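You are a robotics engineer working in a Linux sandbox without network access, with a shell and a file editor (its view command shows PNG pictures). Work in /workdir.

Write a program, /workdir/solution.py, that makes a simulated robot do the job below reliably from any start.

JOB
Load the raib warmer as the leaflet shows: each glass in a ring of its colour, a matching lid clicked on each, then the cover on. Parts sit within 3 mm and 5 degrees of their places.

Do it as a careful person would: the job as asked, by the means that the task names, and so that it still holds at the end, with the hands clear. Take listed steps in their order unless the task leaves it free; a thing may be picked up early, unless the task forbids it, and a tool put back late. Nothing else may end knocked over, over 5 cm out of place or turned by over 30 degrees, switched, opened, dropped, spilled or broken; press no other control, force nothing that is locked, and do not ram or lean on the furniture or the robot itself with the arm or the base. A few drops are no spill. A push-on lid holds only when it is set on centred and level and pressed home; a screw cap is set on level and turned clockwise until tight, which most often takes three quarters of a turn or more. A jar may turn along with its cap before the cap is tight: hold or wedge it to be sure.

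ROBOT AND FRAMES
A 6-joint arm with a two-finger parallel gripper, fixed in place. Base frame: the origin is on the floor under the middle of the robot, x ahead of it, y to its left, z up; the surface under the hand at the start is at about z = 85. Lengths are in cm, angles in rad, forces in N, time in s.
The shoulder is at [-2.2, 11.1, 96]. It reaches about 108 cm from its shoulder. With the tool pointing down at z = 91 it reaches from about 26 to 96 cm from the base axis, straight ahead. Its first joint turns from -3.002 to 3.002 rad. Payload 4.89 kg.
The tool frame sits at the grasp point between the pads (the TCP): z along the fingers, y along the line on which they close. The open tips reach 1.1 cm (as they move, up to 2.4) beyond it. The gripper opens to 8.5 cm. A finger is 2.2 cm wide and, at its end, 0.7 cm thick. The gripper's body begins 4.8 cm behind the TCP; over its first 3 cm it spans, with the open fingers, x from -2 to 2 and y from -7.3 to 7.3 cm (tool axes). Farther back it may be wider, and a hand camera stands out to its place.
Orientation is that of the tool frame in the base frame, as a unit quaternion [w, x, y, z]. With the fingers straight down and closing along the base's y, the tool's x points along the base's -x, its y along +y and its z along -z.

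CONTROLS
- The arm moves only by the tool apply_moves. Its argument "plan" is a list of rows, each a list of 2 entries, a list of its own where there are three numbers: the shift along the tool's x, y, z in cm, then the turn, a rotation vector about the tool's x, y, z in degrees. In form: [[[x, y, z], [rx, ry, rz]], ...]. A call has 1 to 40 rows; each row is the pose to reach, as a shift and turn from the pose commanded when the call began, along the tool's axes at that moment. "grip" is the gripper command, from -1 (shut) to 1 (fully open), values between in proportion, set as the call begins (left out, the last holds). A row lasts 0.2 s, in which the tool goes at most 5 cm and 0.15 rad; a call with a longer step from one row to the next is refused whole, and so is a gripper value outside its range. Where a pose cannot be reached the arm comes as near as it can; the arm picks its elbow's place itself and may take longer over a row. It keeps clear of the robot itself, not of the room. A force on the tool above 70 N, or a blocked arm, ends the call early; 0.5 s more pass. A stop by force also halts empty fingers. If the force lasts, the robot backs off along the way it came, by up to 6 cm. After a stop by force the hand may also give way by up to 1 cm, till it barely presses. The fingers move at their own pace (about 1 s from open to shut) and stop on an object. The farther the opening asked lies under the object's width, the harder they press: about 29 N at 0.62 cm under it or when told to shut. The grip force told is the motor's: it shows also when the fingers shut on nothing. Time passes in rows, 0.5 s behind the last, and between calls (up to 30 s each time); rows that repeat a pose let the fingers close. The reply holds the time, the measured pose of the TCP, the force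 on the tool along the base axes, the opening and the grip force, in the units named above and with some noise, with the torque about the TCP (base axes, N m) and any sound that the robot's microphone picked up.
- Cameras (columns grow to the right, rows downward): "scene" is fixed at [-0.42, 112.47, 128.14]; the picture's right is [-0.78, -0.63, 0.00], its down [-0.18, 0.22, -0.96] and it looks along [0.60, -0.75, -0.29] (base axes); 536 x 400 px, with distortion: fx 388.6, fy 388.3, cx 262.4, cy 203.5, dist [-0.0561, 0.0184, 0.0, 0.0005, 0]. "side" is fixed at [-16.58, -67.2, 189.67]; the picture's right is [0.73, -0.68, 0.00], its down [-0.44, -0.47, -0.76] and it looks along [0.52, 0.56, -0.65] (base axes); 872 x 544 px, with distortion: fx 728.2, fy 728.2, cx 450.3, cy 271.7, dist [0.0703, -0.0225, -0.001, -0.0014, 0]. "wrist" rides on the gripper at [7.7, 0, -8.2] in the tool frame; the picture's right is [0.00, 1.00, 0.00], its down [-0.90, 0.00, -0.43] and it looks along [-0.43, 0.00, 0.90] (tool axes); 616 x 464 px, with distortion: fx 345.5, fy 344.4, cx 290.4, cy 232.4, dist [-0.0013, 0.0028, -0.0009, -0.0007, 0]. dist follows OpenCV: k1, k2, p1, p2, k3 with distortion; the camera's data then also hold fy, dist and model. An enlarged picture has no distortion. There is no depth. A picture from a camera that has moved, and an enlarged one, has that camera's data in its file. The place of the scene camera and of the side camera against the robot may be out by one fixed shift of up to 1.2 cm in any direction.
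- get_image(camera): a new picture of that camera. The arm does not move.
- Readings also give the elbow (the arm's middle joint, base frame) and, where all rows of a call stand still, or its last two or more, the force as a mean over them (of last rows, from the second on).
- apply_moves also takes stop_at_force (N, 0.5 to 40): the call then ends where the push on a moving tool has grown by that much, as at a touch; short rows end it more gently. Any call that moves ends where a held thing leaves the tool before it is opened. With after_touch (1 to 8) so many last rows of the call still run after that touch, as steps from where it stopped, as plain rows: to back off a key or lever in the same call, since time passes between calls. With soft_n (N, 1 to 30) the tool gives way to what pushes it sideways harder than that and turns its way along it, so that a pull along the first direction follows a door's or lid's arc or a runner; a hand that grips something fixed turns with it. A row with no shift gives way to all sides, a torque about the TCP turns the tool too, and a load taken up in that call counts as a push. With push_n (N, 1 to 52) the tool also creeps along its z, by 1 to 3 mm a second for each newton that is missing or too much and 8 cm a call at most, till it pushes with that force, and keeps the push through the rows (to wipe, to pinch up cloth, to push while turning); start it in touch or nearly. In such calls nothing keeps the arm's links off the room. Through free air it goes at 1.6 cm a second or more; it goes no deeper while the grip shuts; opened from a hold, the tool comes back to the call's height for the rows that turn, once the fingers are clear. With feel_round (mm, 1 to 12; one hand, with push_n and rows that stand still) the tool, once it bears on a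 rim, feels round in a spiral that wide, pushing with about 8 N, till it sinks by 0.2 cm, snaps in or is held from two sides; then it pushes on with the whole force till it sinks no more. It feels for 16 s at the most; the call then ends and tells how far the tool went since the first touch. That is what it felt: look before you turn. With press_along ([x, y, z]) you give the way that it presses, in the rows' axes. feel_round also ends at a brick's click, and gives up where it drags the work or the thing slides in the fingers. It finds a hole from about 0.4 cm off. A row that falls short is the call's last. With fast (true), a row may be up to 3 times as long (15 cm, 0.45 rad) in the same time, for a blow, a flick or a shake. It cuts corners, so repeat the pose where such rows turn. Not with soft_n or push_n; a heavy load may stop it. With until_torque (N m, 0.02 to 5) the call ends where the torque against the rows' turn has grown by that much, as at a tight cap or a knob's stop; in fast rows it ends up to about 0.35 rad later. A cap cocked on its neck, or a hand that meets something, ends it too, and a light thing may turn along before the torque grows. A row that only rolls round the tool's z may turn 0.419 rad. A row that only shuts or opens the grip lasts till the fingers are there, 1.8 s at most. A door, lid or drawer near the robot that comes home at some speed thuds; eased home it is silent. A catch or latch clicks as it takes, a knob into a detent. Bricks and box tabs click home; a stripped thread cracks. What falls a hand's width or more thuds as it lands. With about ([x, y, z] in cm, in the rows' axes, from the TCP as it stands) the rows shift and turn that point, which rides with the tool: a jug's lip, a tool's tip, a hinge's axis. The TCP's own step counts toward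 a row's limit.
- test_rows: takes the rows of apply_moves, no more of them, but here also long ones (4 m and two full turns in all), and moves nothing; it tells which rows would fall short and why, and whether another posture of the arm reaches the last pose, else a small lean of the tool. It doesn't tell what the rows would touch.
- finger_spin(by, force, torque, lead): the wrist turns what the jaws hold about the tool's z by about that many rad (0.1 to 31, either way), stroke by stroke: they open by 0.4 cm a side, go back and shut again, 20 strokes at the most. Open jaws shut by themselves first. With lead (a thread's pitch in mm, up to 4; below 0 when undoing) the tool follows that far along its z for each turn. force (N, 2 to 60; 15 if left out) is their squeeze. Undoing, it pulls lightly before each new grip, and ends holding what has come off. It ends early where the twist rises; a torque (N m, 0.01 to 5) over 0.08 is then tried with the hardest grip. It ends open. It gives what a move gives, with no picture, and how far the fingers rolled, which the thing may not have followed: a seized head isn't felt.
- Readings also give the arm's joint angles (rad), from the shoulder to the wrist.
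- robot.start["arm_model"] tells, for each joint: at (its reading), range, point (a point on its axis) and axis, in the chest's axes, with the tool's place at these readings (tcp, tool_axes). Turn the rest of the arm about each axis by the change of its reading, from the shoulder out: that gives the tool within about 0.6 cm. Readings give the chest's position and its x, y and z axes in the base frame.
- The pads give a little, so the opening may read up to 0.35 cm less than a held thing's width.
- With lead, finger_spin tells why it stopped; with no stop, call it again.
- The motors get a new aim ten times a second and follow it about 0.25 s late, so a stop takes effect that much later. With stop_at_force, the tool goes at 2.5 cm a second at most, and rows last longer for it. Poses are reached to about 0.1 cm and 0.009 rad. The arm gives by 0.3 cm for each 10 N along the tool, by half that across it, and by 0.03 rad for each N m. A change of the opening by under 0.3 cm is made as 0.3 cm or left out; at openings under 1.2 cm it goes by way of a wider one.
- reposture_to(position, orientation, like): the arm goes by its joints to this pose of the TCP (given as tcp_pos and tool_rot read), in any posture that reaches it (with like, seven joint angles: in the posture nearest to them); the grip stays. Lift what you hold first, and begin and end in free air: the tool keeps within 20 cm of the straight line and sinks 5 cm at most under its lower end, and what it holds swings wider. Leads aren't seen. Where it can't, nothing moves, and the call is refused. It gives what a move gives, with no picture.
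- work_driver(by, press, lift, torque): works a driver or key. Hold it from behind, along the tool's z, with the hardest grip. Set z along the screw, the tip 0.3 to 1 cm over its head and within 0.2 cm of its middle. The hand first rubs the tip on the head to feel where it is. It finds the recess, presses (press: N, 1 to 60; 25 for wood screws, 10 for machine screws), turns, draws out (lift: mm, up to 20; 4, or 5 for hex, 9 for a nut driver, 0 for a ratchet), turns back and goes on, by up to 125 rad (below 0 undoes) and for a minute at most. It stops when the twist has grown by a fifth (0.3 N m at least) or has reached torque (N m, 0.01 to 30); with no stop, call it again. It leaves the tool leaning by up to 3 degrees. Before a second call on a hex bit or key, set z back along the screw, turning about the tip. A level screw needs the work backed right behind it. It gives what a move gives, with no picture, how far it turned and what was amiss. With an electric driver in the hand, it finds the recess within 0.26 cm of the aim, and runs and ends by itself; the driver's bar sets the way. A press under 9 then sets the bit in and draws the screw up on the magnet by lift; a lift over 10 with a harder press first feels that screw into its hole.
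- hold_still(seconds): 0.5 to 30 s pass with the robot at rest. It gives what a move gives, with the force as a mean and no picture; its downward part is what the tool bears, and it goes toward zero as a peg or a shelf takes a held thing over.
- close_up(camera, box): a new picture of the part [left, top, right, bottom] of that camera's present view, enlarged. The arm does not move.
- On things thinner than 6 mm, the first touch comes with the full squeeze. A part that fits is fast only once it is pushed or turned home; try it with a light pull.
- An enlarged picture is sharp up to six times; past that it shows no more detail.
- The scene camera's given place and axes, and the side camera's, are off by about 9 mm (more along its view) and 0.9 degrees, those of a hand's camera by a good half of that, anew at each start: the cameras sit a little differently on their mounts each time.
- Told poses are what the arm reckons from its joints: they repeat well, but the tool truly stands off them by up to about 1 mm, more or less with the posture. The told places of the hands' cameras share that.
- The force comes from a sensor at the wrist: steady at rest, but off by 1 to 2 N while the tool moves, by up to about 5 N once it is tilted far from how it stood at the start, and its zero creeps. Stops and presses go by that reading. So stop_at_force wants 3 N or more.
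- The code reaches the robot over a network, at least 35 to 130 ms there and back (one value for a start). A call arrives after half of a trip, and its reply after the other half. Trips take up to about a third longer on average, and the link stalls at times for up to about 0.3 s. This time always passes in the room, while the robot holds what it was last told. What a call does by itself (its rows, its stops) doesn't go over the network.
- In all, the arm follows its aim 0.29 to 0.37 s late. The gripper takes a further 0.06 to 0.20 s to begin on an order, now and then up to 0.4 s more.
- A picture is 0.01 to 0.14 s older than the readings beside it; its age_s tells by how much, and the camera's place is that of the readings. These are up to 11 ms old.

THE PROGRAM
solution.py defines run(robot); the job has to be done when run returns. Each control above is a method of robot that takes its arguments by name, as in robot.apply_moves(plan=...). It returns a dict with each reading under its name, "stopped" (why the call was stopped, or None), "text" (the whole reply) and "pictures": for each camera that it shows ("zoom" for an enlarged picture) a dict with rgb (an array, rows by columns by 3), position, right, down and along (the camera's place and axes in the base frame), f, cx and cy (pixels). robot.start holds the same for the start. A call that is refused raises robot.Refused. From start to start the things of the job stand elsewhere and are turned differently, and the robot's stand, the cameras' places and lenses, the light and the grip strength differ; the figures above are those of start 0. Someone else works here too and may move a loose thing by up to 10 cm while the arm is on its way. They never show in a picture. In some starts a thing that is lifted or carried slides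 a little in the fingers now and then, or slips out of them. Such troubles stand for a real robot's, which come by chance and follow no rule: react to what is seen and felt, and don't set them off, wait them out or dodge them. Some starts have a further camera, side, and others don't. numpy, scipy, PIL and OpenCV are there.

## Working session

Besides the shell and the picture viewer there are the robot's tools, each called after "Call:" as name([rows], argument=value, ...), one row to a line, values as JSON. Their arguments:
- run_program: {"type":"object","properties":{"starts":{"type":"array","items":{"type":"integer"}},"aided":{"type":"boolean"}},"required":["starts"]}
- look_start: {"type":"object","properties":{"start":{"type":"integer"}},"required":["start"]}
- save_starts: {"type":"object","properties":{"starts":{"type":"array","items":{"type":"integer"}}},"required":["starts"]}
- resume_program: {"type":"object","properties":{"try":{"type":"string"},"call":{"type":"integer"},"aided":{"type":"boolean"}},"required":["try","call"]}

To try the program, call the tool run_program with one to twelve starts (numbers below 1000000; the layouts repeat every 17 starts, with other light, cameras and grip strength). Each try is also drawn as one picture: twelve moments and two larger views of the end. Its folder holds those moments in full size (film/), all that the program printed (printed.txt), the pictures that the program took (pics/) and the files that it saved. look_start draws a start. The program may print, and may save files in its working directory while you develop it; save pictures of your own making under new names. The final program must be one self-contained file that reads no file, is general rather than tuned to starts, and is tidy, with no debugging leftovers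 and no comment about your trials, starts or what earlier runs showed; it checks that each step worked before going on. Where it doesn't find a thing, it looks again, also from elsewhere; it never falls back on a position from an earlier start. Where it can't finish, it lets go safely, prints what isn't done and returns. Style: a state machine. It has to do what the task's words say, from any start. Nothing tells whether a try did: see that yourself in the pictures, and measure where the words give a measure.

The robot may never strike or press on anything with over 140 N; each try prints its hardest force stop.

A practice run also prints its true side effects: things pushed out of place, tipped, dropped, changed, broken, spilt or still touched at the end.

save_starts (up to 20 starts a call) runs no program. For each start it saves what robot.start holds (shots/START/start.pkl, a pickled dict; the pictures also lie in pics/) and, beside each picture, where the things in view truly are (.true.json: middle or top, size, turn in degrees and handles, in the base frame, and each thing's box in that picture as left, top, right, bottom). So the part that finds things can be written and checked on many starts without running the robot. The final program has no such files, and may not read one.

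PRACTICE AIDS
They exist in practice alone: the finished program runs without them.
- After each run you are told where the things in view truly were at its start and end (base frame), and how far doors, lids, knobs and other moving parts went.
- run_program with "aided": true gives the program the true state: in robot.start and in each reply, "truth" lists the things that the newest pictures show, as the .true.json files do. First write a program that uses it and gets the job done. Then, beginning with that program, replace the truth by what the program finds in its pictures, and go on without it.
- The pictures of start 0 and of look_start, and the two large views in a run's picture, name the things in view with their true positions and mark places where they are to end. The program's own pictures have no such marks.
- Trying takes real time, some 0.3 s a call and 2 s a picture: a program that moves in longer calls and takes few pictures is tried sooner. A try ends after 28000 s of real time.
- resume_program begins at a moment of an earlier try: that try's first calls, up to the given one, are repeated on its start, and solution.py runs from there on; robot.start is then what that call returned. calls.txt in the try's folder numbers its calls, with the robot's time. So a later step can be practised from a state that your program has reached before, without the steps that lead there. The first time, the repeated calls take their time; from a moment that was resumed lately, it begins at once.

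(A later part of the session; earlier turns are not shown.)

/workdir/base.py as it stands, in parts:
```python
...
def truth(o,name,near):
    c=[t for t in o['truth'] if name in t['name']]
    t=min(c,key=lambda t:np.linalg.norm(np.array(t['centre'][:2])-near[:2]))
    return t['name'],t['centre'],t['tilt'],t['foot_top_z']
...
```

```bash
cd /workdir
python3 - <<'E'
import cv2, numpy as np, glob
f=sorted(glob.glob('/workdir/runs/007_start108/pics/*wrist.png'))[1:]
ims=[cv2.imread(x) for x in f]
cv2.imwrite('/workdir/pics/a.png',np.vstack([np.hstack(ims[k:k+3]) for k in (0,3,6)]))
E
```

```text
(no output)
```

View /workdir/pics/a.png

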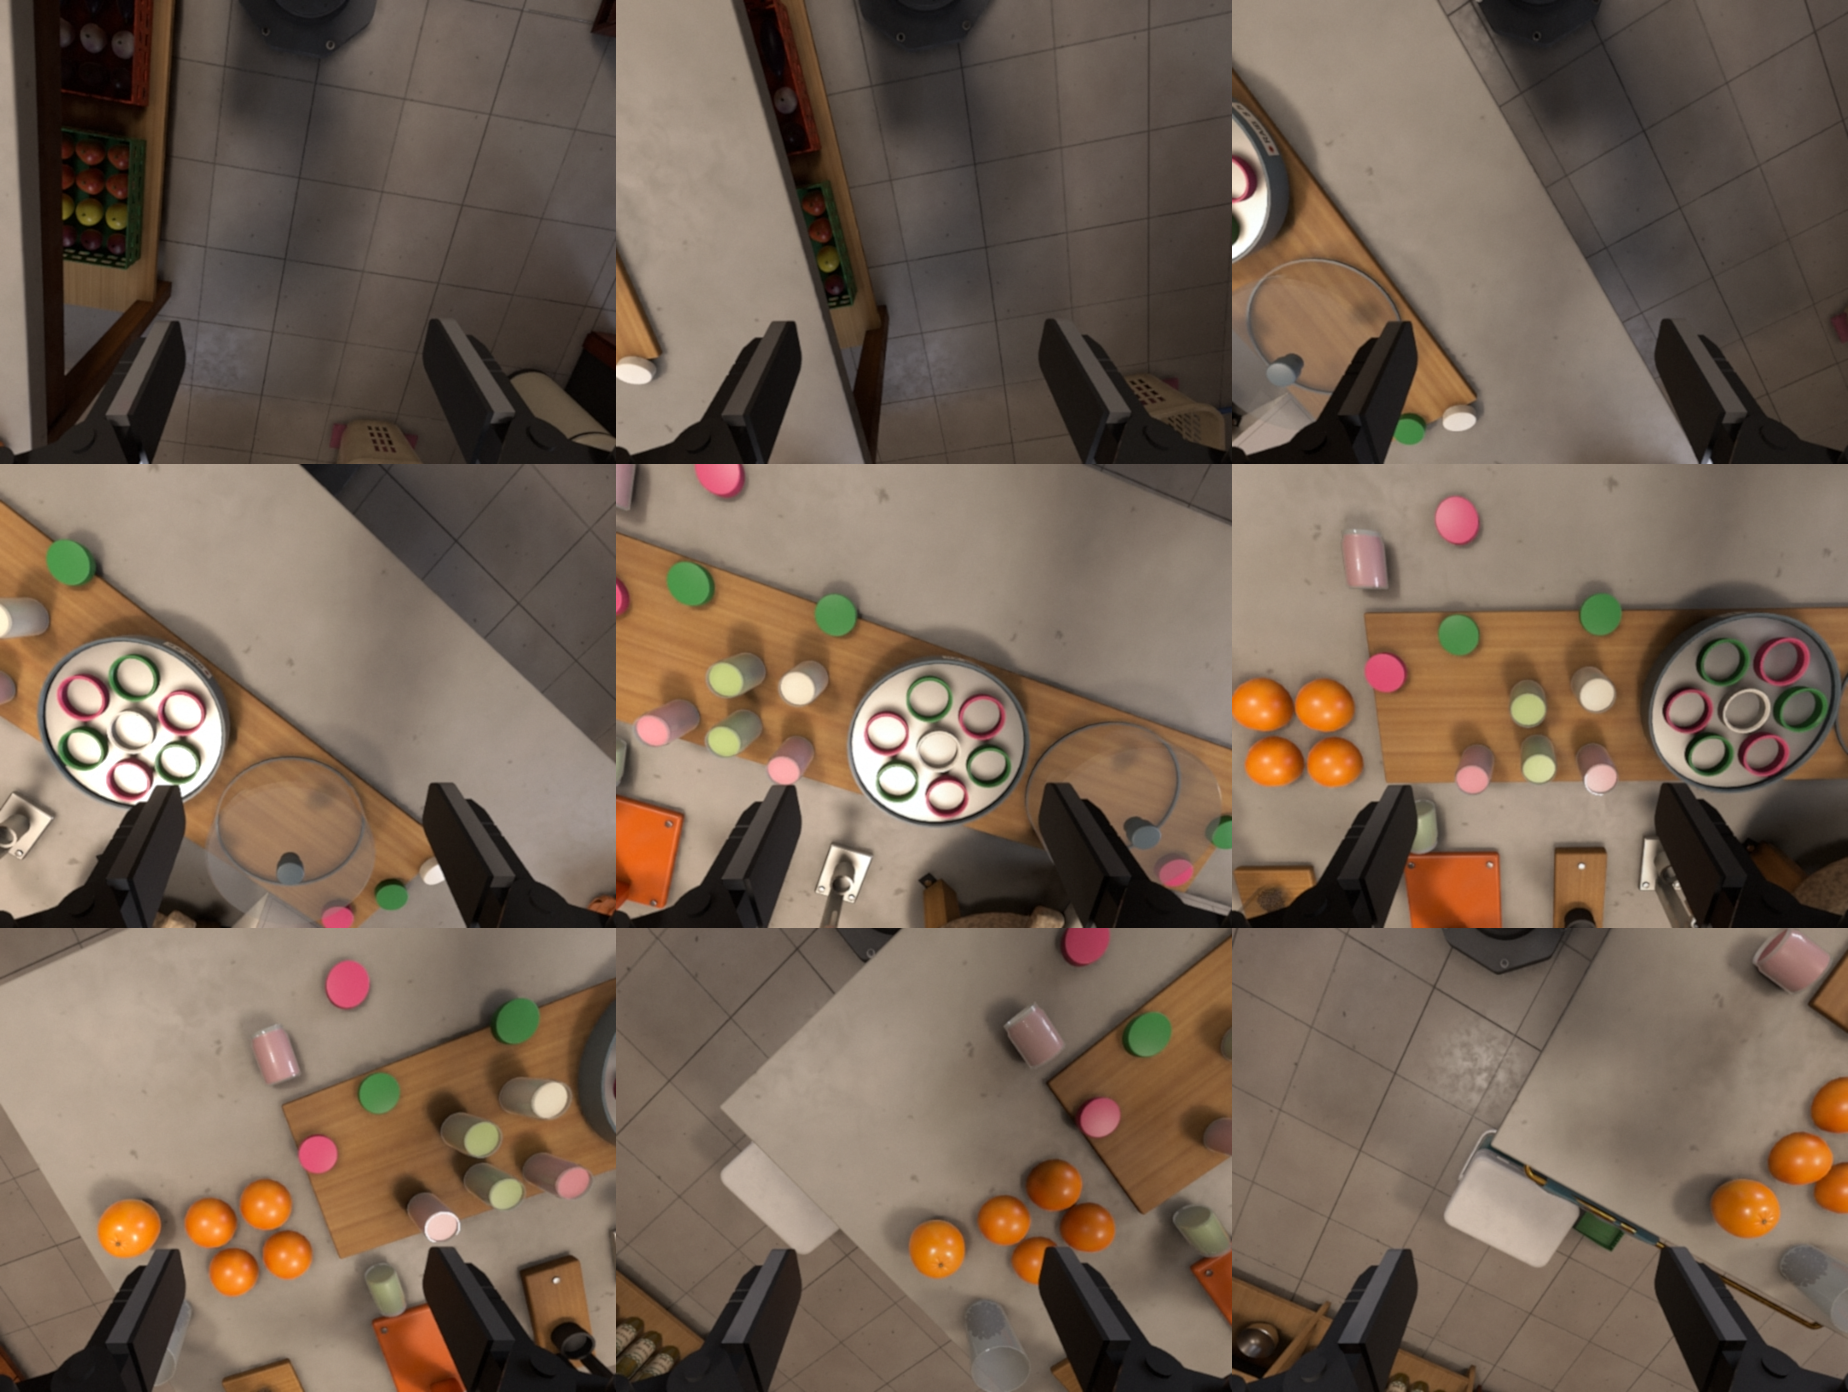

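Call:
run_program(starts=[109,110,111,112,113,114,115,116], aided=true)

```text
start 109: the program ran to its end; ended at 49 s after 31 calls; force stops 0; side effects: none; picture: runs/008_start109/film.png
truly, at the start (base frame, cm): raib warmer middle [64.2, 11.5, 88.5], turned -90.0 degrees; white raib glass middle [64.2, -6.0, 89.3], turned -90.0 degrees; pink raib glass middle [81.8, -5.1, 87.3], turned -90.0 degrees; green raib glass middle [74.8, -14.7, 89.3], turned -91.0 degrees; pink raib glass middle [67.3, -12.1, 89.3], turned -95.0 degrees; green raib glass middle [64.2, -22.0, 89.3], turned -90.0 degrees; pink raib glass middle [72.4, -24.8, 89.3], turned -21.0 degrees; green raib glass middle [73.3, -33.9, 89.3], turned 96.0 degrees; warmer cover middle [64.2, 37.0, 91.2], turned -90.0 degrees; white lid middle [67.2, 65.0, 85.6], turned -50.0 degrees; pink lid middle [72.4, 53.5, 86.8], turned -90.0 degrees; green lid middle [57.0, 53.9, 86.8], turned 117.0 degrees; pink lid middle [44.3, -32.4, 85.6], turned -29.0 degrees; green lid middle [56.0, -6.0, 86.8], turned -90.0 degrees; pink lid middle [60.1, -31.4, 86.8], turned -176.0 degrees; green lid middle [51.0, -17.8, 86.4], turned 129.0 degrees
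truly, at the end (base frame, cm): raib warmer middle [64.2, 11.5, 88.5], turned -90.0 degrees; white raib glass middle [64.2, -6.0, 89.3], turned -90.0 degrees; pink raib glass middle [81.8, -5.1, 87.3], turned -90.0 degrees; green raib glass middle [74.8, -14.7, 89.3], turned -91.0 degrees; pink raib glass middle [67.3, -12.1, 89.3], turned -95.0 degrees; green raib glass middle [64.2, -22.0, 89.3], turned -90.0 degrees; pink raib glass middle [72.4, -24.8, 89.3], turned -21.0 degrees; green raib glass middle [73.3, -33.9, 89.3], turned 96.0 degrees; warmer cover middle [64.2, 37.0, 91.2], turned -90.0 degrees; white lid middle [67.2, 65.0, 85.6], turned -50.0 degrees; pink lid middle [72.4, 53.5, 86.8], turned -90.0 degrees; green lid middle [57.0, 53.9, 86.8], turned 117.0 degrees; pink lid middle [44.3, -32.4, 85.6], turned -29.0 degrees; green lid middle [56.0, -6.0, 86.8], turned -90.0 degrees; pink lid middle [60.1, -31.4, 86.8], turned -176.0 degrees; green lid middle [51.0, -17.8, 86.4], turned 129.0 degrees

start 110: the program ran to its end; ended at 41 s after 30 calls; force stops 0; side effects: none; picture: runs/008_start110/film.png
truly, at the start (base frame, cm): raib warmer middle [64.2, 11.5, 88.5], turned -90.0 degrees; white raib glass middle [64.2, -6.0, 89.3], turned -90.0 degrees; pink raib glass middle [72.4, -4.4, 89.3], turned -27.0 degrees; green raib glass middle [71.3, -13.7, 89.3], turned 44.0 degrees; pink raib glass middle [62.7, -18.9, 89.3], turned 109.0 degrees; green raib glass middle [67.3, -29.4, 89.3], turned 138.0 degrees; pink raib glass middle [72.4, -22.0, 89.3], turned -90.0 degrees; green raib glass middle [81.5, -32.9, 87.3], turned -87.0 degrees; warmer cover middle [64.2, 37.0, 91.2], turned -90.0 degrees; white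 lid middle [56.0, 53.5, 86.8], turned -90.0 degrees; pink lid middle [62.3, 61.6, 85.6], turned -173.0 degrees; green lid middle [66.3, 52.3, 86.8], turned 174.0 degrees; pink lid middle [56.0, -14.0, 86.8], turned -90.0 degrees; green lid middle [56.0, -6.0, 86.8], turned -90.0 degrees; pink lid middle [59.7, -30.0, 86.8], turned -90.0 degrees; green lid middle [53.3, -22.1, 86.8], turned -65.0 degrees
truly, at the end (base frame, cm): raib warmer middle [64.2, 11.5, 88.5], turned -90.0 degrees; white raib glass middle [64.2, -6.0, 89.3], turned -90.0 degrees; pink raib glass middle [72.4, -4.4, 89.3], turned -27.0 degrees; green raib glass middle [71.3, -13.7, 89.3], turned 44.0 degrees; pink raib glass middle [62.7, -18.9, 89.3], turned 109.0 degrees; green raib glass middle [67.3, -29.4, 89.3], turned 138.0 degrees; pink raib glass middle [72.4, -22.0, 89.3], turned -90.0 degrees; green raib glass middle [81.5, -32.9, 87.3], turned -87.0 degrees; warmer cover middle [64.2, 37.0, 91.2], turned -90.0 degrees; white lid middle [56.0, 53.5, 86.8], turned -90.0 degrees; pink lid middle [62.3, 61.6, 85.6], turned -173.0 degrees; green lid middle [66.3, 52.3, 86.8], turned 174.0 degrees; pink lid middle [56.0, -14.0, 86.8], turned -90.0 degrees; green lid middle [56.0, -6.0, 86.8], turned -90.0 degrees; pink lid middle [59.7, -30.0, 86.8], turned -90.0 degrees; green lid middle [53.3, -22.1, 86.8], turned -65.0 degrees

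start 111: the program ran to its end; ended at 41 s after 29 calls; force stops 0; side effects: none; picture: runs/008_start111/film.png
truly, at the start (base frame, cm): raib warmer middle [57.6, 27.7, 88.5], turned -2.0 degrees; white raib glass middle [64.2, 9.0, 89.3], turned -90.0 degrees; pink raib glass middle [71.1, 9.4, 89.3], turned 114.0 degrees; green raib glass middle [75.0, -0.1, 89.3], turned -93.0 degrees; pink raib glass middle [64.2, 1.0, 89.3], turned -90.0 degrees; green raib glass middle [64.2, -7.0, 89.3], turned -90.0 degrees; pink raib glass middle [74.0, -11.6, 89.3], turned -141.0 degrees; green raib glass middle [66.6, -13.8, 89.3], turned -110.0 degrees; warmer cover middle [64.2, 52.0, 91.2], turned -90.0 degrees; white lid middle [61.6, 68.2, 86.8], turned 8.0 degrees; pink lid middle [72.4, 68.5, 86.8], turned -90.0 degrees; green lid middle [68.7, 80.6, 85.6], turned -84.0 degrees; pink lid middle [51.9, -15.7, 86.8], turned -21.0 degrees; green lid middle [55.0, 2.8, 86.8], turned -102.0 degrees; pink lid middle [59.7, -15.0, 86.8], turned -90.0 degrees; green lid middle [40.8, -1.3, 85.6], turned 165.0 degrees
truly, at the end (base frame, cm): raib warmer middle [57.6, 27.7, 88.5], turned -2.0 degrees; white raib glass middle [64.2, 9.0, 89.3], turned -90.0 degrees; pink raib glass middle [71.1, 9.4, 89.3], turned 114.0 degrees; green raib glass middle [75.0, -0.1, 89.3], turned -93.0 degrees; pink raib glass middle [64.2, 1.0, 89.3], turned -90.0 degrees; green raib glass middle [64.2, -7.0, 89.3], turned -90.0 degrees; pink raib glass middle [74.0, -11.6, 89.3], turned -141.0 degrees; green raib glass middle [66.6, -13.8, 89.3], turned -110.0 degrees; warmer cover middle [64.2, 52.0, 91.2], turned -90.0 degrees; white lid middle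 [61.6, 68.2, 86.8], turned 8.0 degrees; pink lid middle [72.4, 68.5, 86.8], turned -90.0 degrees; green lid middle [68.7, 80.6, 85.6], turned -84.0 degrees; pink lid middle [51.9, -15.7, 86.8], turned -21.0 degrees; green lid middle [55.0, 2.8, 86.8], turned -102.0 degrees; pink lid middle [59.7, -15.0, 86.8], turned -90.0 degrees; green lid middle [40.8, -1.3, 85.6], turned 165.0 degrees

start 112: the program ran to its end; ended at 49 s after 33 calls; force stops 0; side effects: none; picture: runs/008_start112/film.png
truly, at the start (base frame, cm): raib warmer middle [69.2, 21.5, 88.5], turned -90.0 degrees; white raib glass middle [70.5, 5.4, 89.3], turned -34.0 degrees; pink raib glass middle [77.4, 4.0, 89.3], turned -90.0 degrees; green raib glass middle [77.4, -4.0, 89.3], turned -90.0 degrees; pink raib glass middle [69.2, -4.0, 89.3], turned -90.0 degrees; green raib glass middle [69.2, -12.0, 89.3], turned -90.0 degrees; pink raib glass middle [77.4, -12.0, 89.3], turned -90.0 degrees; green raib glass middle [87.5, -19.6, 87.3], turned -93.0 degrees; warmer cover middle [69.2, 47.0, 91.2], turned -90.0 degrees; white lid middle [61.1, 70.5, 86.3], turned -164.0 degrees; pink lid middle [72.7, 74.6, 85.6], turned -116.0 degrees; green lid middle [74.8, 62.5, 86.8], turned 74.0 degrees; pink lid middle [56.7, -12.3, 86.7], turned 40.0 degrees; green lid middle [59.9, 3.9, 86.8], turned -99.0 degrees; pink lid middle [70.5, -19.0, 86.8], turned 153.0 degrees; green lid middle [55.3, -20.8, 86.3], turned 166.0 degrees
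truly, at the end (base frame, cm): raib warmer middle [69.2, 21.5, 88.5], turned -90.0 degrees; white raib glass middle [70.5, 5.4, 89.3], turned -34.0 degrees; pink raib glass middle [77.4, 4.0, 89.3], turned -90.0 degrees; green raib glass middle [77.4, -4.0, 89.3], turned -90.0 degrees; pink raib glass middle [69.2, -4.0, 89.3], turned -90.0 degrees; green raib glass middle [69.2, -12.0, 89.3], turned -90.0 degrees; pink raib glass middle [77.4, -12.0, 89.3], turned -90.0 degrees; green raib glass middle [87.5, -19.6, 87.3], turned -93.0 degrees; warmer cover middle [69.2, 47.0, 91.2], turned -90.0 degrees; white lid middle [61.1, 70.5, 86.3], turned -164.0 degrees; pink lid middle [72.7, 74.6, 85.6], turned -116.0 degrees; green lid middle [74.8, 62.5, 86.8], turned 74.0 degrees; pink lid middle [56.7, -12.3, 86.7], turned 40.0 degrees; green lid middle [59.9, 3.9, 86.8], turned -99.0 degrees; pink lid middle [70.5, -19.0, 86.8], turned 153.0 degrees; green lid middle [55.3, -20.8, 86.3], turned 166.0 degrees

start 113: the program ran to its end; ended at 46 s after 33 calls; force stops 0; side effects: none; picture: runs/008_start113/film.png
truly, at the start (base frame, cm): raib warmer middle [69.2, 26.5, 88.5], turned -90.0 degrees; white raib glass middle [70.1, -11.2, 89.3], turned -47.0 degrees; pink raib glass middle [77.4, 9.0, 89.3], turned -90.0 degrees; green raib glass middle [67.1, 9.6, 89.3], turned -9.0 degrees; pink raib glass middle [69.2, 1.0, 89.3], turned -90.0 degrees; green raib glass middle [63.2, -12.4, 89.3], turned 3.0 degrees; pink raib glass middle [78.6, -12.5, 89.3], turned 46.0 degrees; green raib glass middle [71.5, -18.5, 89.3], turned -88.0 degrees; warmer cover middle [69.2, 52.0, 91.2], turned -90.0 degrees; white lid middle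 [65.3, 67.9, 86.8], turned 136.0 degrees; pink lid middle [62.7, 80.7, 85.6], turned -164.0 degrees; green lid middle [75.4, 74.5, 86.5], turned 98.0 degrees; pink lid middle [60.4, -1.5, 86.8], turned -156.0 degrees; green lid middle [56.4, 7.7, 86.6], turned -58.0 degrees; pink lid middle [57.6, -19.8, 86.5], turned 21.0 degrees; green lid middle [49.5, -3.6, 85.6], turned 27.0 degrees
truly, at the end (base frame, cm): raib warmer middle [69.2, 26.5, 88.5], turned -90.0 degrees; white raib glass middle [70.1, -11.2, 89.3], turned -47.0 degrees; pink raib glass middle [77.4, 9.0, 89.3], turned -90.0 degrees; green raib glass middle [67.1, 9.6, 89.3], turned -9.0 degrees; pink raib glass middle [69.2, 1.0, 89.3], turned -90.0 degrees; green raib glass middle [63.2, -12.4, 89.3], turned 3.0 degrees; pink raib glass middle [78.6, -12.5, 89.3], turned 46.0 degrees; green raib glass middle [71.5, -18.5, 89.3], turned -88.0 degrees; warmer cover middle [69.2, 52.0, 91.2], turned -90.0 degrees; white lid middle [65.3, 67.9, 86.8], turned 136.0 degrees; pink lid middle [62.7, 80.7, 85.6], turned -164.0 degrees; green lid middle [75.4, 74.5, 86.5], turned 98.0 degrees; pink lid middle [60.4, -1.5, 86.8], turned -156.0 degrees; green lid middle [56.4, 7.7, 86.6], turned -58.0 degrees; pink lid middle [57.6, -19.8, 86.5], turned 21.0 degrees; green lid middle [49.5, -3.6, 85.6], turned 27.0 degrees

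start 114: the program ran to its end; ended at 43 s after 32 calls; force stops 0; side effects: none; picture: runs/008_start114/film.png
truly, at the start (base frame, cm): raib warmer middle [64.2, 16.5, 88.5], turned -90.0 degrees; white raib glass middle [64.2, -1.0, 89.3], turned -90.0 degrees; pink raib glass middle [72.1, 0.1, 89.3], turned -2.0 degrees; green raib glass middle [75.0, -7.9, 89.3], turned -166.0 degrees; pink raib glass middle [65.8, -9.9, 89.3], turned -70.0 degrees; green raib glass middle [64.2, -17.0, 89.3], turned -90.0 degrees; pink raib glass middle [82.2, -19.4, 87.3], turned -94.0 degrees; green raib glass middle [71.1, -27.9, 89.3], turned 1.0 degrees; warmer cover middle [64.2, 42.0, 91.2], turned -90.0 degrees; white lid middle [56.8, 69.3, 85.6], turned 32.0 degrees; pink lid middle [65.8, 69.7, 85.6], turned -156.0 degrees; green lid middle [60.8, 57.3, 86.8], turned -16.0 degrees; pink lid middle [56.0, -9.0, 86.8], turned -90.0 degrees; green lid middle [54.9, -0.3, 86.8], turned 80.0 degrees; pink lid middle [56.6, -28.2, 86.8], turned 175.0 degrees; green lid middle [46.1, -16.6, 85.6], turned -125.0 degrees
truly, at the end (base frame, cm): raib warmer middle [64.2, 16.5, 88.5], turned -90.0 degrees; white raib glass middle [64.2, -1.0, 89.3], turned -90.0 degrees; pink raib glass middle [72.1, 0.1, 89.3], turned -2.0 degrees; green raib glass middle [75.0, -7.9, 89.3], turned -166.0 degrees; pink raib glass middle [65.8, -9.9, 89.3], turned -70.0 degrees; green raib glass middle [64.2, -17.0, 89.3], turned -90.0 degrees; pink raib glass middle [82.2, -19.4, 87.3], turned -94.0 degrees; green raib glass middle [71.1, -27.9, 89.3], turned 1.0 degrees; warmer cover middle [64.2, 42.0, 91.2], turned -90.0 degrees; white lid middle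 [56.8, 69.3, 85.6], turned 32.0 degrees; pink lid middle [65.8, 69.7, 85.6], turned -156.0 degrees; green lid middle [60.8, 57.3, 86.8], turned -16.0 degrees; pink lid middle [56.0, -9.0, 86.8], turned -90.0 degrees; green lid middle [54.9, -0.3, 86.8], turned 80.0 degrees; pink lid middle [56.6, -28.2, 86.8], turned 175.0 degrees; green lid middle [46.1, -16.6, 85.6], turned -125.0 degrees

start 115: the program ran to its end; ended at 39 s after 29 calls; force stops 0; side effects: none; picture: runs/008_start115/film.png
truly, at the start (base frame, cm): raib warmer middle [77.2, 25.4, 88.5], turned 1.0 degrees; white raib glass middle [74.2, 9.0, 89.3], turned -90.0 degrees; pink raib glass middle [82.4, 9.0, 89.3], turned -90.0 degrees; green raib glass middle [83.4, 2.3, 89.3], turned 110.0 degrees; pink raib glass middle [74.2, 1.0, 89.3], turned -90.0 degrees; green raib glass middle [74.2, -7.0, 89.3], turned -90.0 degrees; pink raib glass middle [85.9, -8.7, 89.3], turned 48.0 degrees; green raib glass middle [83.7, -17.7, 89.3], turned 104.0 degrees; warmer cover middle [74.2, 52.0, 91.2], turned -90.0 degrees; white lid middle [66.4, 79.9, 85.6], turned -61.0 degrees; pink lid middle [82.4, 68.5, 86.8], turned -90.0 degrees; green lid middle [74.2, 68.5, 86.8], turned -90.0 degrees; pink lid middle [61.7, 1.5, 86.7], turned 112.0 degrees; green lid middle [66.0, 9.0, 86.8], turned -90.0 degrees; pink lid middle [72.2, -15.5, 86.8], turned 128.0 degrees; green lid middle [62.4, -7.1, 86.8], turned 54.0 degrees
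truly, at the end (base frame, cm): raib warmer middle [77.2, 25.4, 88.5], turned 1.0 degrees; white raib glass middle [74.2, 9.0, 89.3], turned -90.0 degrees; pink raib glass middle [82.4, 9.0, 89.3], turned -90.0 degrees; green raib glass middle [83.4, 2.3, 89.3], turned 110.0 degrees; pink raib glass middle [74.2, 1.0, 89.3], turned -90.0 degrees; green raib glass middle [74.2, -7.0, 89.3], turned -90.0 degrees; pink raib glass middle [85.9, -8.7, 89.3], turned 48.0 degrees; green raib glass middle [83.7, -17.7, 89.3], turned 104.0 degrees; warmer cover middle [74.2, 52.0, 91.2], turned -90.0 degrees; white lid middle [66.4, 79.9, 85.6], turned -61.0 degrees; pink lid middle [82.4, 68.5, 86.8], turned -90.0 degrees; green lid middle [74.2, 68.5, 86.8], turned -90.0 degrees; pink lid middle [61.7, 1.5, 86.7], turned 112.0 degrees; green lid middle [66.0, 9.0, 86.8], turned -90.0 degrees; pink lid middle [72.2, -15.5, 86.8], turned 128.0 degrees; green lid middle [62.4, -7.1, 86.8], turned 54.0 degrees

start 116: the program ran to its end; ended at 44 s after 32 calls; force stops 0; side effects: none; picture: runs/008_start116/film.png
truly, at the start (base frame, cm): raib warmer middle [74.2, 11.5, 88.5], turned -90.0 degrees; white raib glass middle [74.2, -6.0, 89.3], turned -90.0 degrees; pink raib glass middle [85.9, -6.3, 89.3], turned -49.0 degrees; green raib glass middle [82.4, -14.0, 89.3], turned -90.0 degrees; pink raib glass middle [56.6, -33.2, 87.3], turned 90.0 degrees; green raib glass middle [78.1, -24.4, 89.3], turned 176.0 degrees; pink raib glass middle [91.7, -25.9, 87.3], turned -94.0 degrees; green raib glass middle [74.9, -14.0, 89.3], turned -131.0 degrees; warmer cover middle [74.2, 37.0, 91.2], turned -90.0 degrees; white lid middle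 [66.0, 53.5, 86.8], turned -90.0 degrees; pink lid middle [72.5, 68.2, 85.6], turned 3.0 degrees; green lid middle [81.1, 53.2, 86.8], turned -156.0 degrees; pink lid middle [56.9, -13.5, 85.6], turned 84.0 degrees; green lid middle [67.3, -7.1, 86.8], turned 11.0 degrees; pink lid middle [71.2, -32.4, 86.8], turned 106.0 degrees; green lid middle [62.6, -26.1, 86.8], turned 78.0 degrees
truly, at the end (base frame, cm): raib warmer middle [74.2, 11.5, 88.5], turned -90.0 degrees; white raib glass middle [74.2, -6.0, 89.3], turned -90.0 degrees; pink raib glass middle [85.9, -6.3, 89.3], turned -49.0 degrees; green raib glass middle [82.4, -14.0, 89.3], turned -90.0 degrees; pink raib glass middle [56.6, -33.2, 87.3], turned 90.0 degrees; green raib glass middle [78.1, -24.4, 89.3], turned 176.0 degrees; pink raib glass middle [91.7, -25.9, 87.3], turned -94.0 degrees; green raib glass middle [74.9, -14.0, 89.3], turned -131.0 degrees; warmer cover middle [74.2, 37.0, 91.2], turned -90.0 degrees; white lid middle [66.0, 53.5, 86.8], turned -90.0 degrees; pink lid middle [72.5, 68.2, 85.6], turned 3.0 degrees; green lid middle [81.1, 53.2, 86.8], turned -156.0 degrees; pink lid middle [56.9, -13.5, 85.6], turned 84.0 degrees; green lid middle [67.3, -7.1, 86.8], turned 11.0 degrees; pink lid middle [71.2, -32.4, 86.8], turned 106.0 degrees; green lid middle [62.6, -26.1, 86.8], turned 78.0 degrees
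```

```bash
cd /workdir && ls && cat base.py && cat vis0.py && cat ba0.py
```

```text
ba0.py
base.py
mont.py
pics
runs
shots
solution.py
start0
summ.py
summ2.py
vis0.py
x004.npy
import numpy as np, cv2, time, pickle
from scipy.spatial.transform import Rotation as Rot, Slerp

def quat_R(q):
    return Rot.from_quat([q[1], q[2], q[3], q[0]]).as_matrix()
DOWN = np.array([[-1., 0, 0], [0, 1, 0], [0, 0, -1]])
def Rz(a):
    return Rot.from_euler('z', a, degrees=True).as_matrix()
def Ry(a):
    return Rot.from_euler('y', a, degrees=True).as_matrix()
def Rx(a):
    return Rot.from_euler('x', a, degrees=True).as_matrix()
class Arm:
    def __init__(s, robot):
        s.r = robot; s.last = robot.start
        s.p = np.array(s.last['tcp_pos'], float); s.R = quat_R(s.last['tool_rot'])
    def rows(s, p, R, step=4.0, turn=0.12):
        d = s.R.T @ (np.array(p) - s.p); rv = Rot.from_matrix(s.R.T @ R).as_rotvec()
        n = max(1, int(np.ceil(max(np.linalg.norm(d) / step, np.linalg.norm(rv) / turn))))
        return [[list(d * k / n), list(np.degrees(rv) * k / n)] for k in range(1, n + 1)]
    def go(s, p, R=None, step=4.0, hold=0, **kw):
        R = s.R if R is None else R
        rows = s.rows(p, R, step)
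        rows += [rows[-1]] * hold
        out = s.r.apply_moves(plan=rows, **kw)
        s.last = out
        if out['stopped']:
            s.p = np.array(out['tcp_pos'], float); s.R = quat_R(out['tool_rot'])
        else:
            s.p = np.array(p, float); s.R = R
        return out
    def grip(s, g):
        s.last = s.r.apply_moves(plan=[[[0, 0, 0], [0, 0, 0]]], grip=g)
        return s.last
def brief(o):
    return {k: v for k, v in o.items() if k not in ('pictures', 'text', 'truth', 'chest axes', 'chest position')}
LOG=[]
def snap(robot, tag, box=None, cam='wrist'):
    o = robot.get_image(camera=cam) if box is None else robot.close_up(camera=cam, box=box)
    LOG.append((tag, dict(o)))
    return o
def say(tag,o):
    t=o['text'].split('\n')
    extra=[l for l in t if not l.startswith(('clock','tcp_pos','tool_rot','force','ft_t','finger_gap','gripper_f','joint','elbow','chest'))]
    print(tag, o['tcp_pos'], o['tool_rot'], 'F',o['force'],'T',o['ft_torque'],'gap',o['finger_gap'],o['gripper_force'], extra)
def G(gap): return float(np.clip(gap/8.5*2-1,-1,1))
def truth(o,name,near):
    c=[t for t in o['truth'] if name in t['name']]
    t=min(c,key=lambda t:np.linalg.norm(np.array(t['centre'][:2])-near[:2]))
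    return t['name'],t['centre'],t['tilt'],t['foot_top_z']
def side_zoom(robot,tag,P,half=14,cam='side'):
    p=robot.start['pictures'][cam]; q=np.array(P)-p['position']; z=q@p['along']
    u=p['cx']+p['f']*(q@p['right'])/z; v=p['cy']+p['f']*(q@p['down'])/z; h=p['f']*half/z
    H,W=p['rgb'].shape[:2]
    return snap(robot,tag,[int(max(0,u-h*1.5)),int(max(0,v-h)),int(min(W,u+h*1.5)),int(min(H,v+h))],cam)
import numpy as np, cv2, pickle
from scipy.spatial.transform import Rotation as Rot
from scipy.optimize import least_squares
class View:
    def __init__(s, pic):
        s.rgb = pic['rgb']; s.pos = np.array(pic['position'], float)
        R = np.array([pic['right'], pic['down'], pic['along']], float).T
        u, _, vt = np.linalg.svd(R); s.R = u @ vt
        s.fx = pic['f']; s.fy = pic.get('fy', pic['f']); s.c = np.array([pic['cx'], pic['cy']])
        s.dist = np.array(pic.get('dist', np.zeros(5)), float)
    def pose(s, cal):
        return s.pos + s.R @ cal[:3], s.R @ cv2.Rodrigues(np.array(cal[3:6]))[0]
    def project(s, P, cal):
        p, R = s.pose(cal); q = (P - p) @ R
        x, y = q[..., 0] / q[..., 2], q[..., 1] / q[..., 2]
        k1, k2, p1, p2, k3 = s.dist; r2 = x * x + y * y; k = 1 + r2 * (k1 + r2 * (k2 + r2 * k3))
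        return np.stack([s.fx * (x * k + 2 * p1 * x * y + p2 * (r2 + 2 * x * x)), s.fy * (y * k + p1 * (r2 + 2 * y * y) + 2 * p2 * x * y)], -1) + s.c
    def ray(s, uv, cal):
        p, R = s.pose(cal)
        K=np.array([[s.fx,0,s.c[0]],[0,s.fy,s.c[1]],[0,0,1]])
        n=cv2.undistortPoints(np.array(uv,float).reshape(-1,1,2),K,s.dist).reshape(-1,2)
        return p, np.c_[n,np.ones(len(n))] @ R.T
    def onplane(s, uv, z, cal):
        p,d=s.ray(uv,cal); return p+d*((z-p[2])/d[:,2:3])
def circ(n=72):
    a = np.arange(n) * 2 * np.pi / n
    return np.c_[np.cos(a), np.sin(a), 0 * a]
def hull_samples(uv, n):
    idx = cv2.convexHull(uv.astype(np.float32), returnPoints=False)[:, 0]
    a, b = idx, np.roll(idx, -1)
    e = uv[b] - uv[a]; L = np.linalg.norm(e, axis=1); cum = np.r_[0, np.cumsum(L)]
    t = (np.arange(n) + .5) / n * cum[-1]; k = np.searchsorted(cum, t) - 1
    w = (t - cum[k]) / L[k]; nrm = np.c_[e[k, 1], -e[k, 0]] / L[k, None]
    p = uv[a[k]] * (1 - w[:, None]) + uv[b[k]] * w[:, None]
    if np.sum(nrm * (p - p.mean(0))) < 0: nrm = -nrm
    return a[k], b[k], w, nrm
def edge_search(m, p, nrm, reach):
    t = np.arange(-reach - 1, reach + 1.01, 0.5)
    q = (p[:, None] + t[None, :, None] * nrm[:, None]).astype(np.float32)
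    prof = cv2.remap(m, q[..., 0], q[..., 1], cv2.INTER_LINEAR, borderMode=cv2.BORDER_CONSTANT, borderValue=np.nan)
    g = np.nan_to_num(prof[:, :-4] - prof[:, 4:], nan=-9); tt = t[2:-2]
    k = np.clip(g.argmax(1), 1, g.shape[1] - 2); i = np.arange(len(p))
    a, b, c = g[i, k - 1], g[i, k], g[i, k + 1]
    d = np.clip(0.5 * (a - c) / np.minimum(a - 2 * b + c, -1e-6), -1, 1)
    return tt[k] + 0.5 * d, b
from vis0 import *
import sys
L=pickle.load(open('runs/004_start10/log.pkl','rb'))
V=[View(o['pictures']['wrist']) for t,o in L if t=='warmer']
for v in V:
    f=cv2.GaussianBlur(v.rgb.astype(np.float32),(0,0),0.6)+6
    l=np.log(f); v.m=l[...,0]-l[...,1]
C=circ()
def ring_pts(x,k):
    cx,cy,zt,phi,d,ro,h=x[6:13]
    c=np.array([cx+d*np.cos(phi+k*np.pi/3),cy+d*np.sin(phi+k*np.pi/3),zt])
    return np.vstack([c+ro*C,c+ro*C-[0,0,h]])
def solve(V,x0,free):
    x=x0.copy()
    for reach in (14,10,6,4,3,2,2):
        obs=[]
        for v in V:
            for k in range(6):
                P=ring_pts(x,k); uv=v.project(P,x[:6]); a,b,w,n=hull_samples(uv,60)
                p=uv[a]*(1-w[:,None])+uv[b]*w[:,None]
                o,s=edge_search(v.m*(1 if k%2 else -1),p,n,reach)
                ok=s>0.15
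                obs.append((v,k,a[ok],b[ok],w[ok],n[ok],(p+o[:,None]*n)[ok]))
        def res(y):
            xx=x.copy(); xx[free]=y; r=[]
            for v,k,a,b,w,n,t in obs:
                uv=v.project(ring_pts(xx,k),xx[:6]); r.append(np.sum((uv[a]*(1-w[:,None])+uv[b]*w[:,None]-t)*n,1))
            return np.concatenate(r)
        r=least_squares(res,x[free],loss='cauchy',f_scale=max(.4,reach/6),x_scale='jac'); x[free]=r.x
    print(np.round(x[:3],3),np.round(np.degrees(x[3:6]),3),np.round(x[6:],3),'med res',np.median(np.abs(r.fun)).round(3),len(r.fun))
    return x
x0=np.array([0,0,0,0,0,0,69.2,21.5,90.8,np.radians(90),6.8,2.8,1.6])
x=solve(V,x0,list(range(13)))
for sub in ([0,2,3,5],[1,3,5],[0,1,2,4],[0,2,4,6,7,8],[3,5,6]):
    solve([V[i] for i in sub],x,list(range(10)))
np.save('x004.npy',x)
ims=[]
for v in V[:6]:
    im=cv2.resize(v.rgb[:,:,::-1],None,fx=1,fy=1).copy()
    for k in range(6):
        for p in v.project(ring_pts(x,k),x[:6])[::3]: cv2.circle(im,tuple(np.round(p).astype(int)),0,(255,255,0))
    ims.append(im)
cv2.imwrite('pics/a.png',np.vstack([np.hstack(ims[:3]),np.hstack(ims[3:])]))
```

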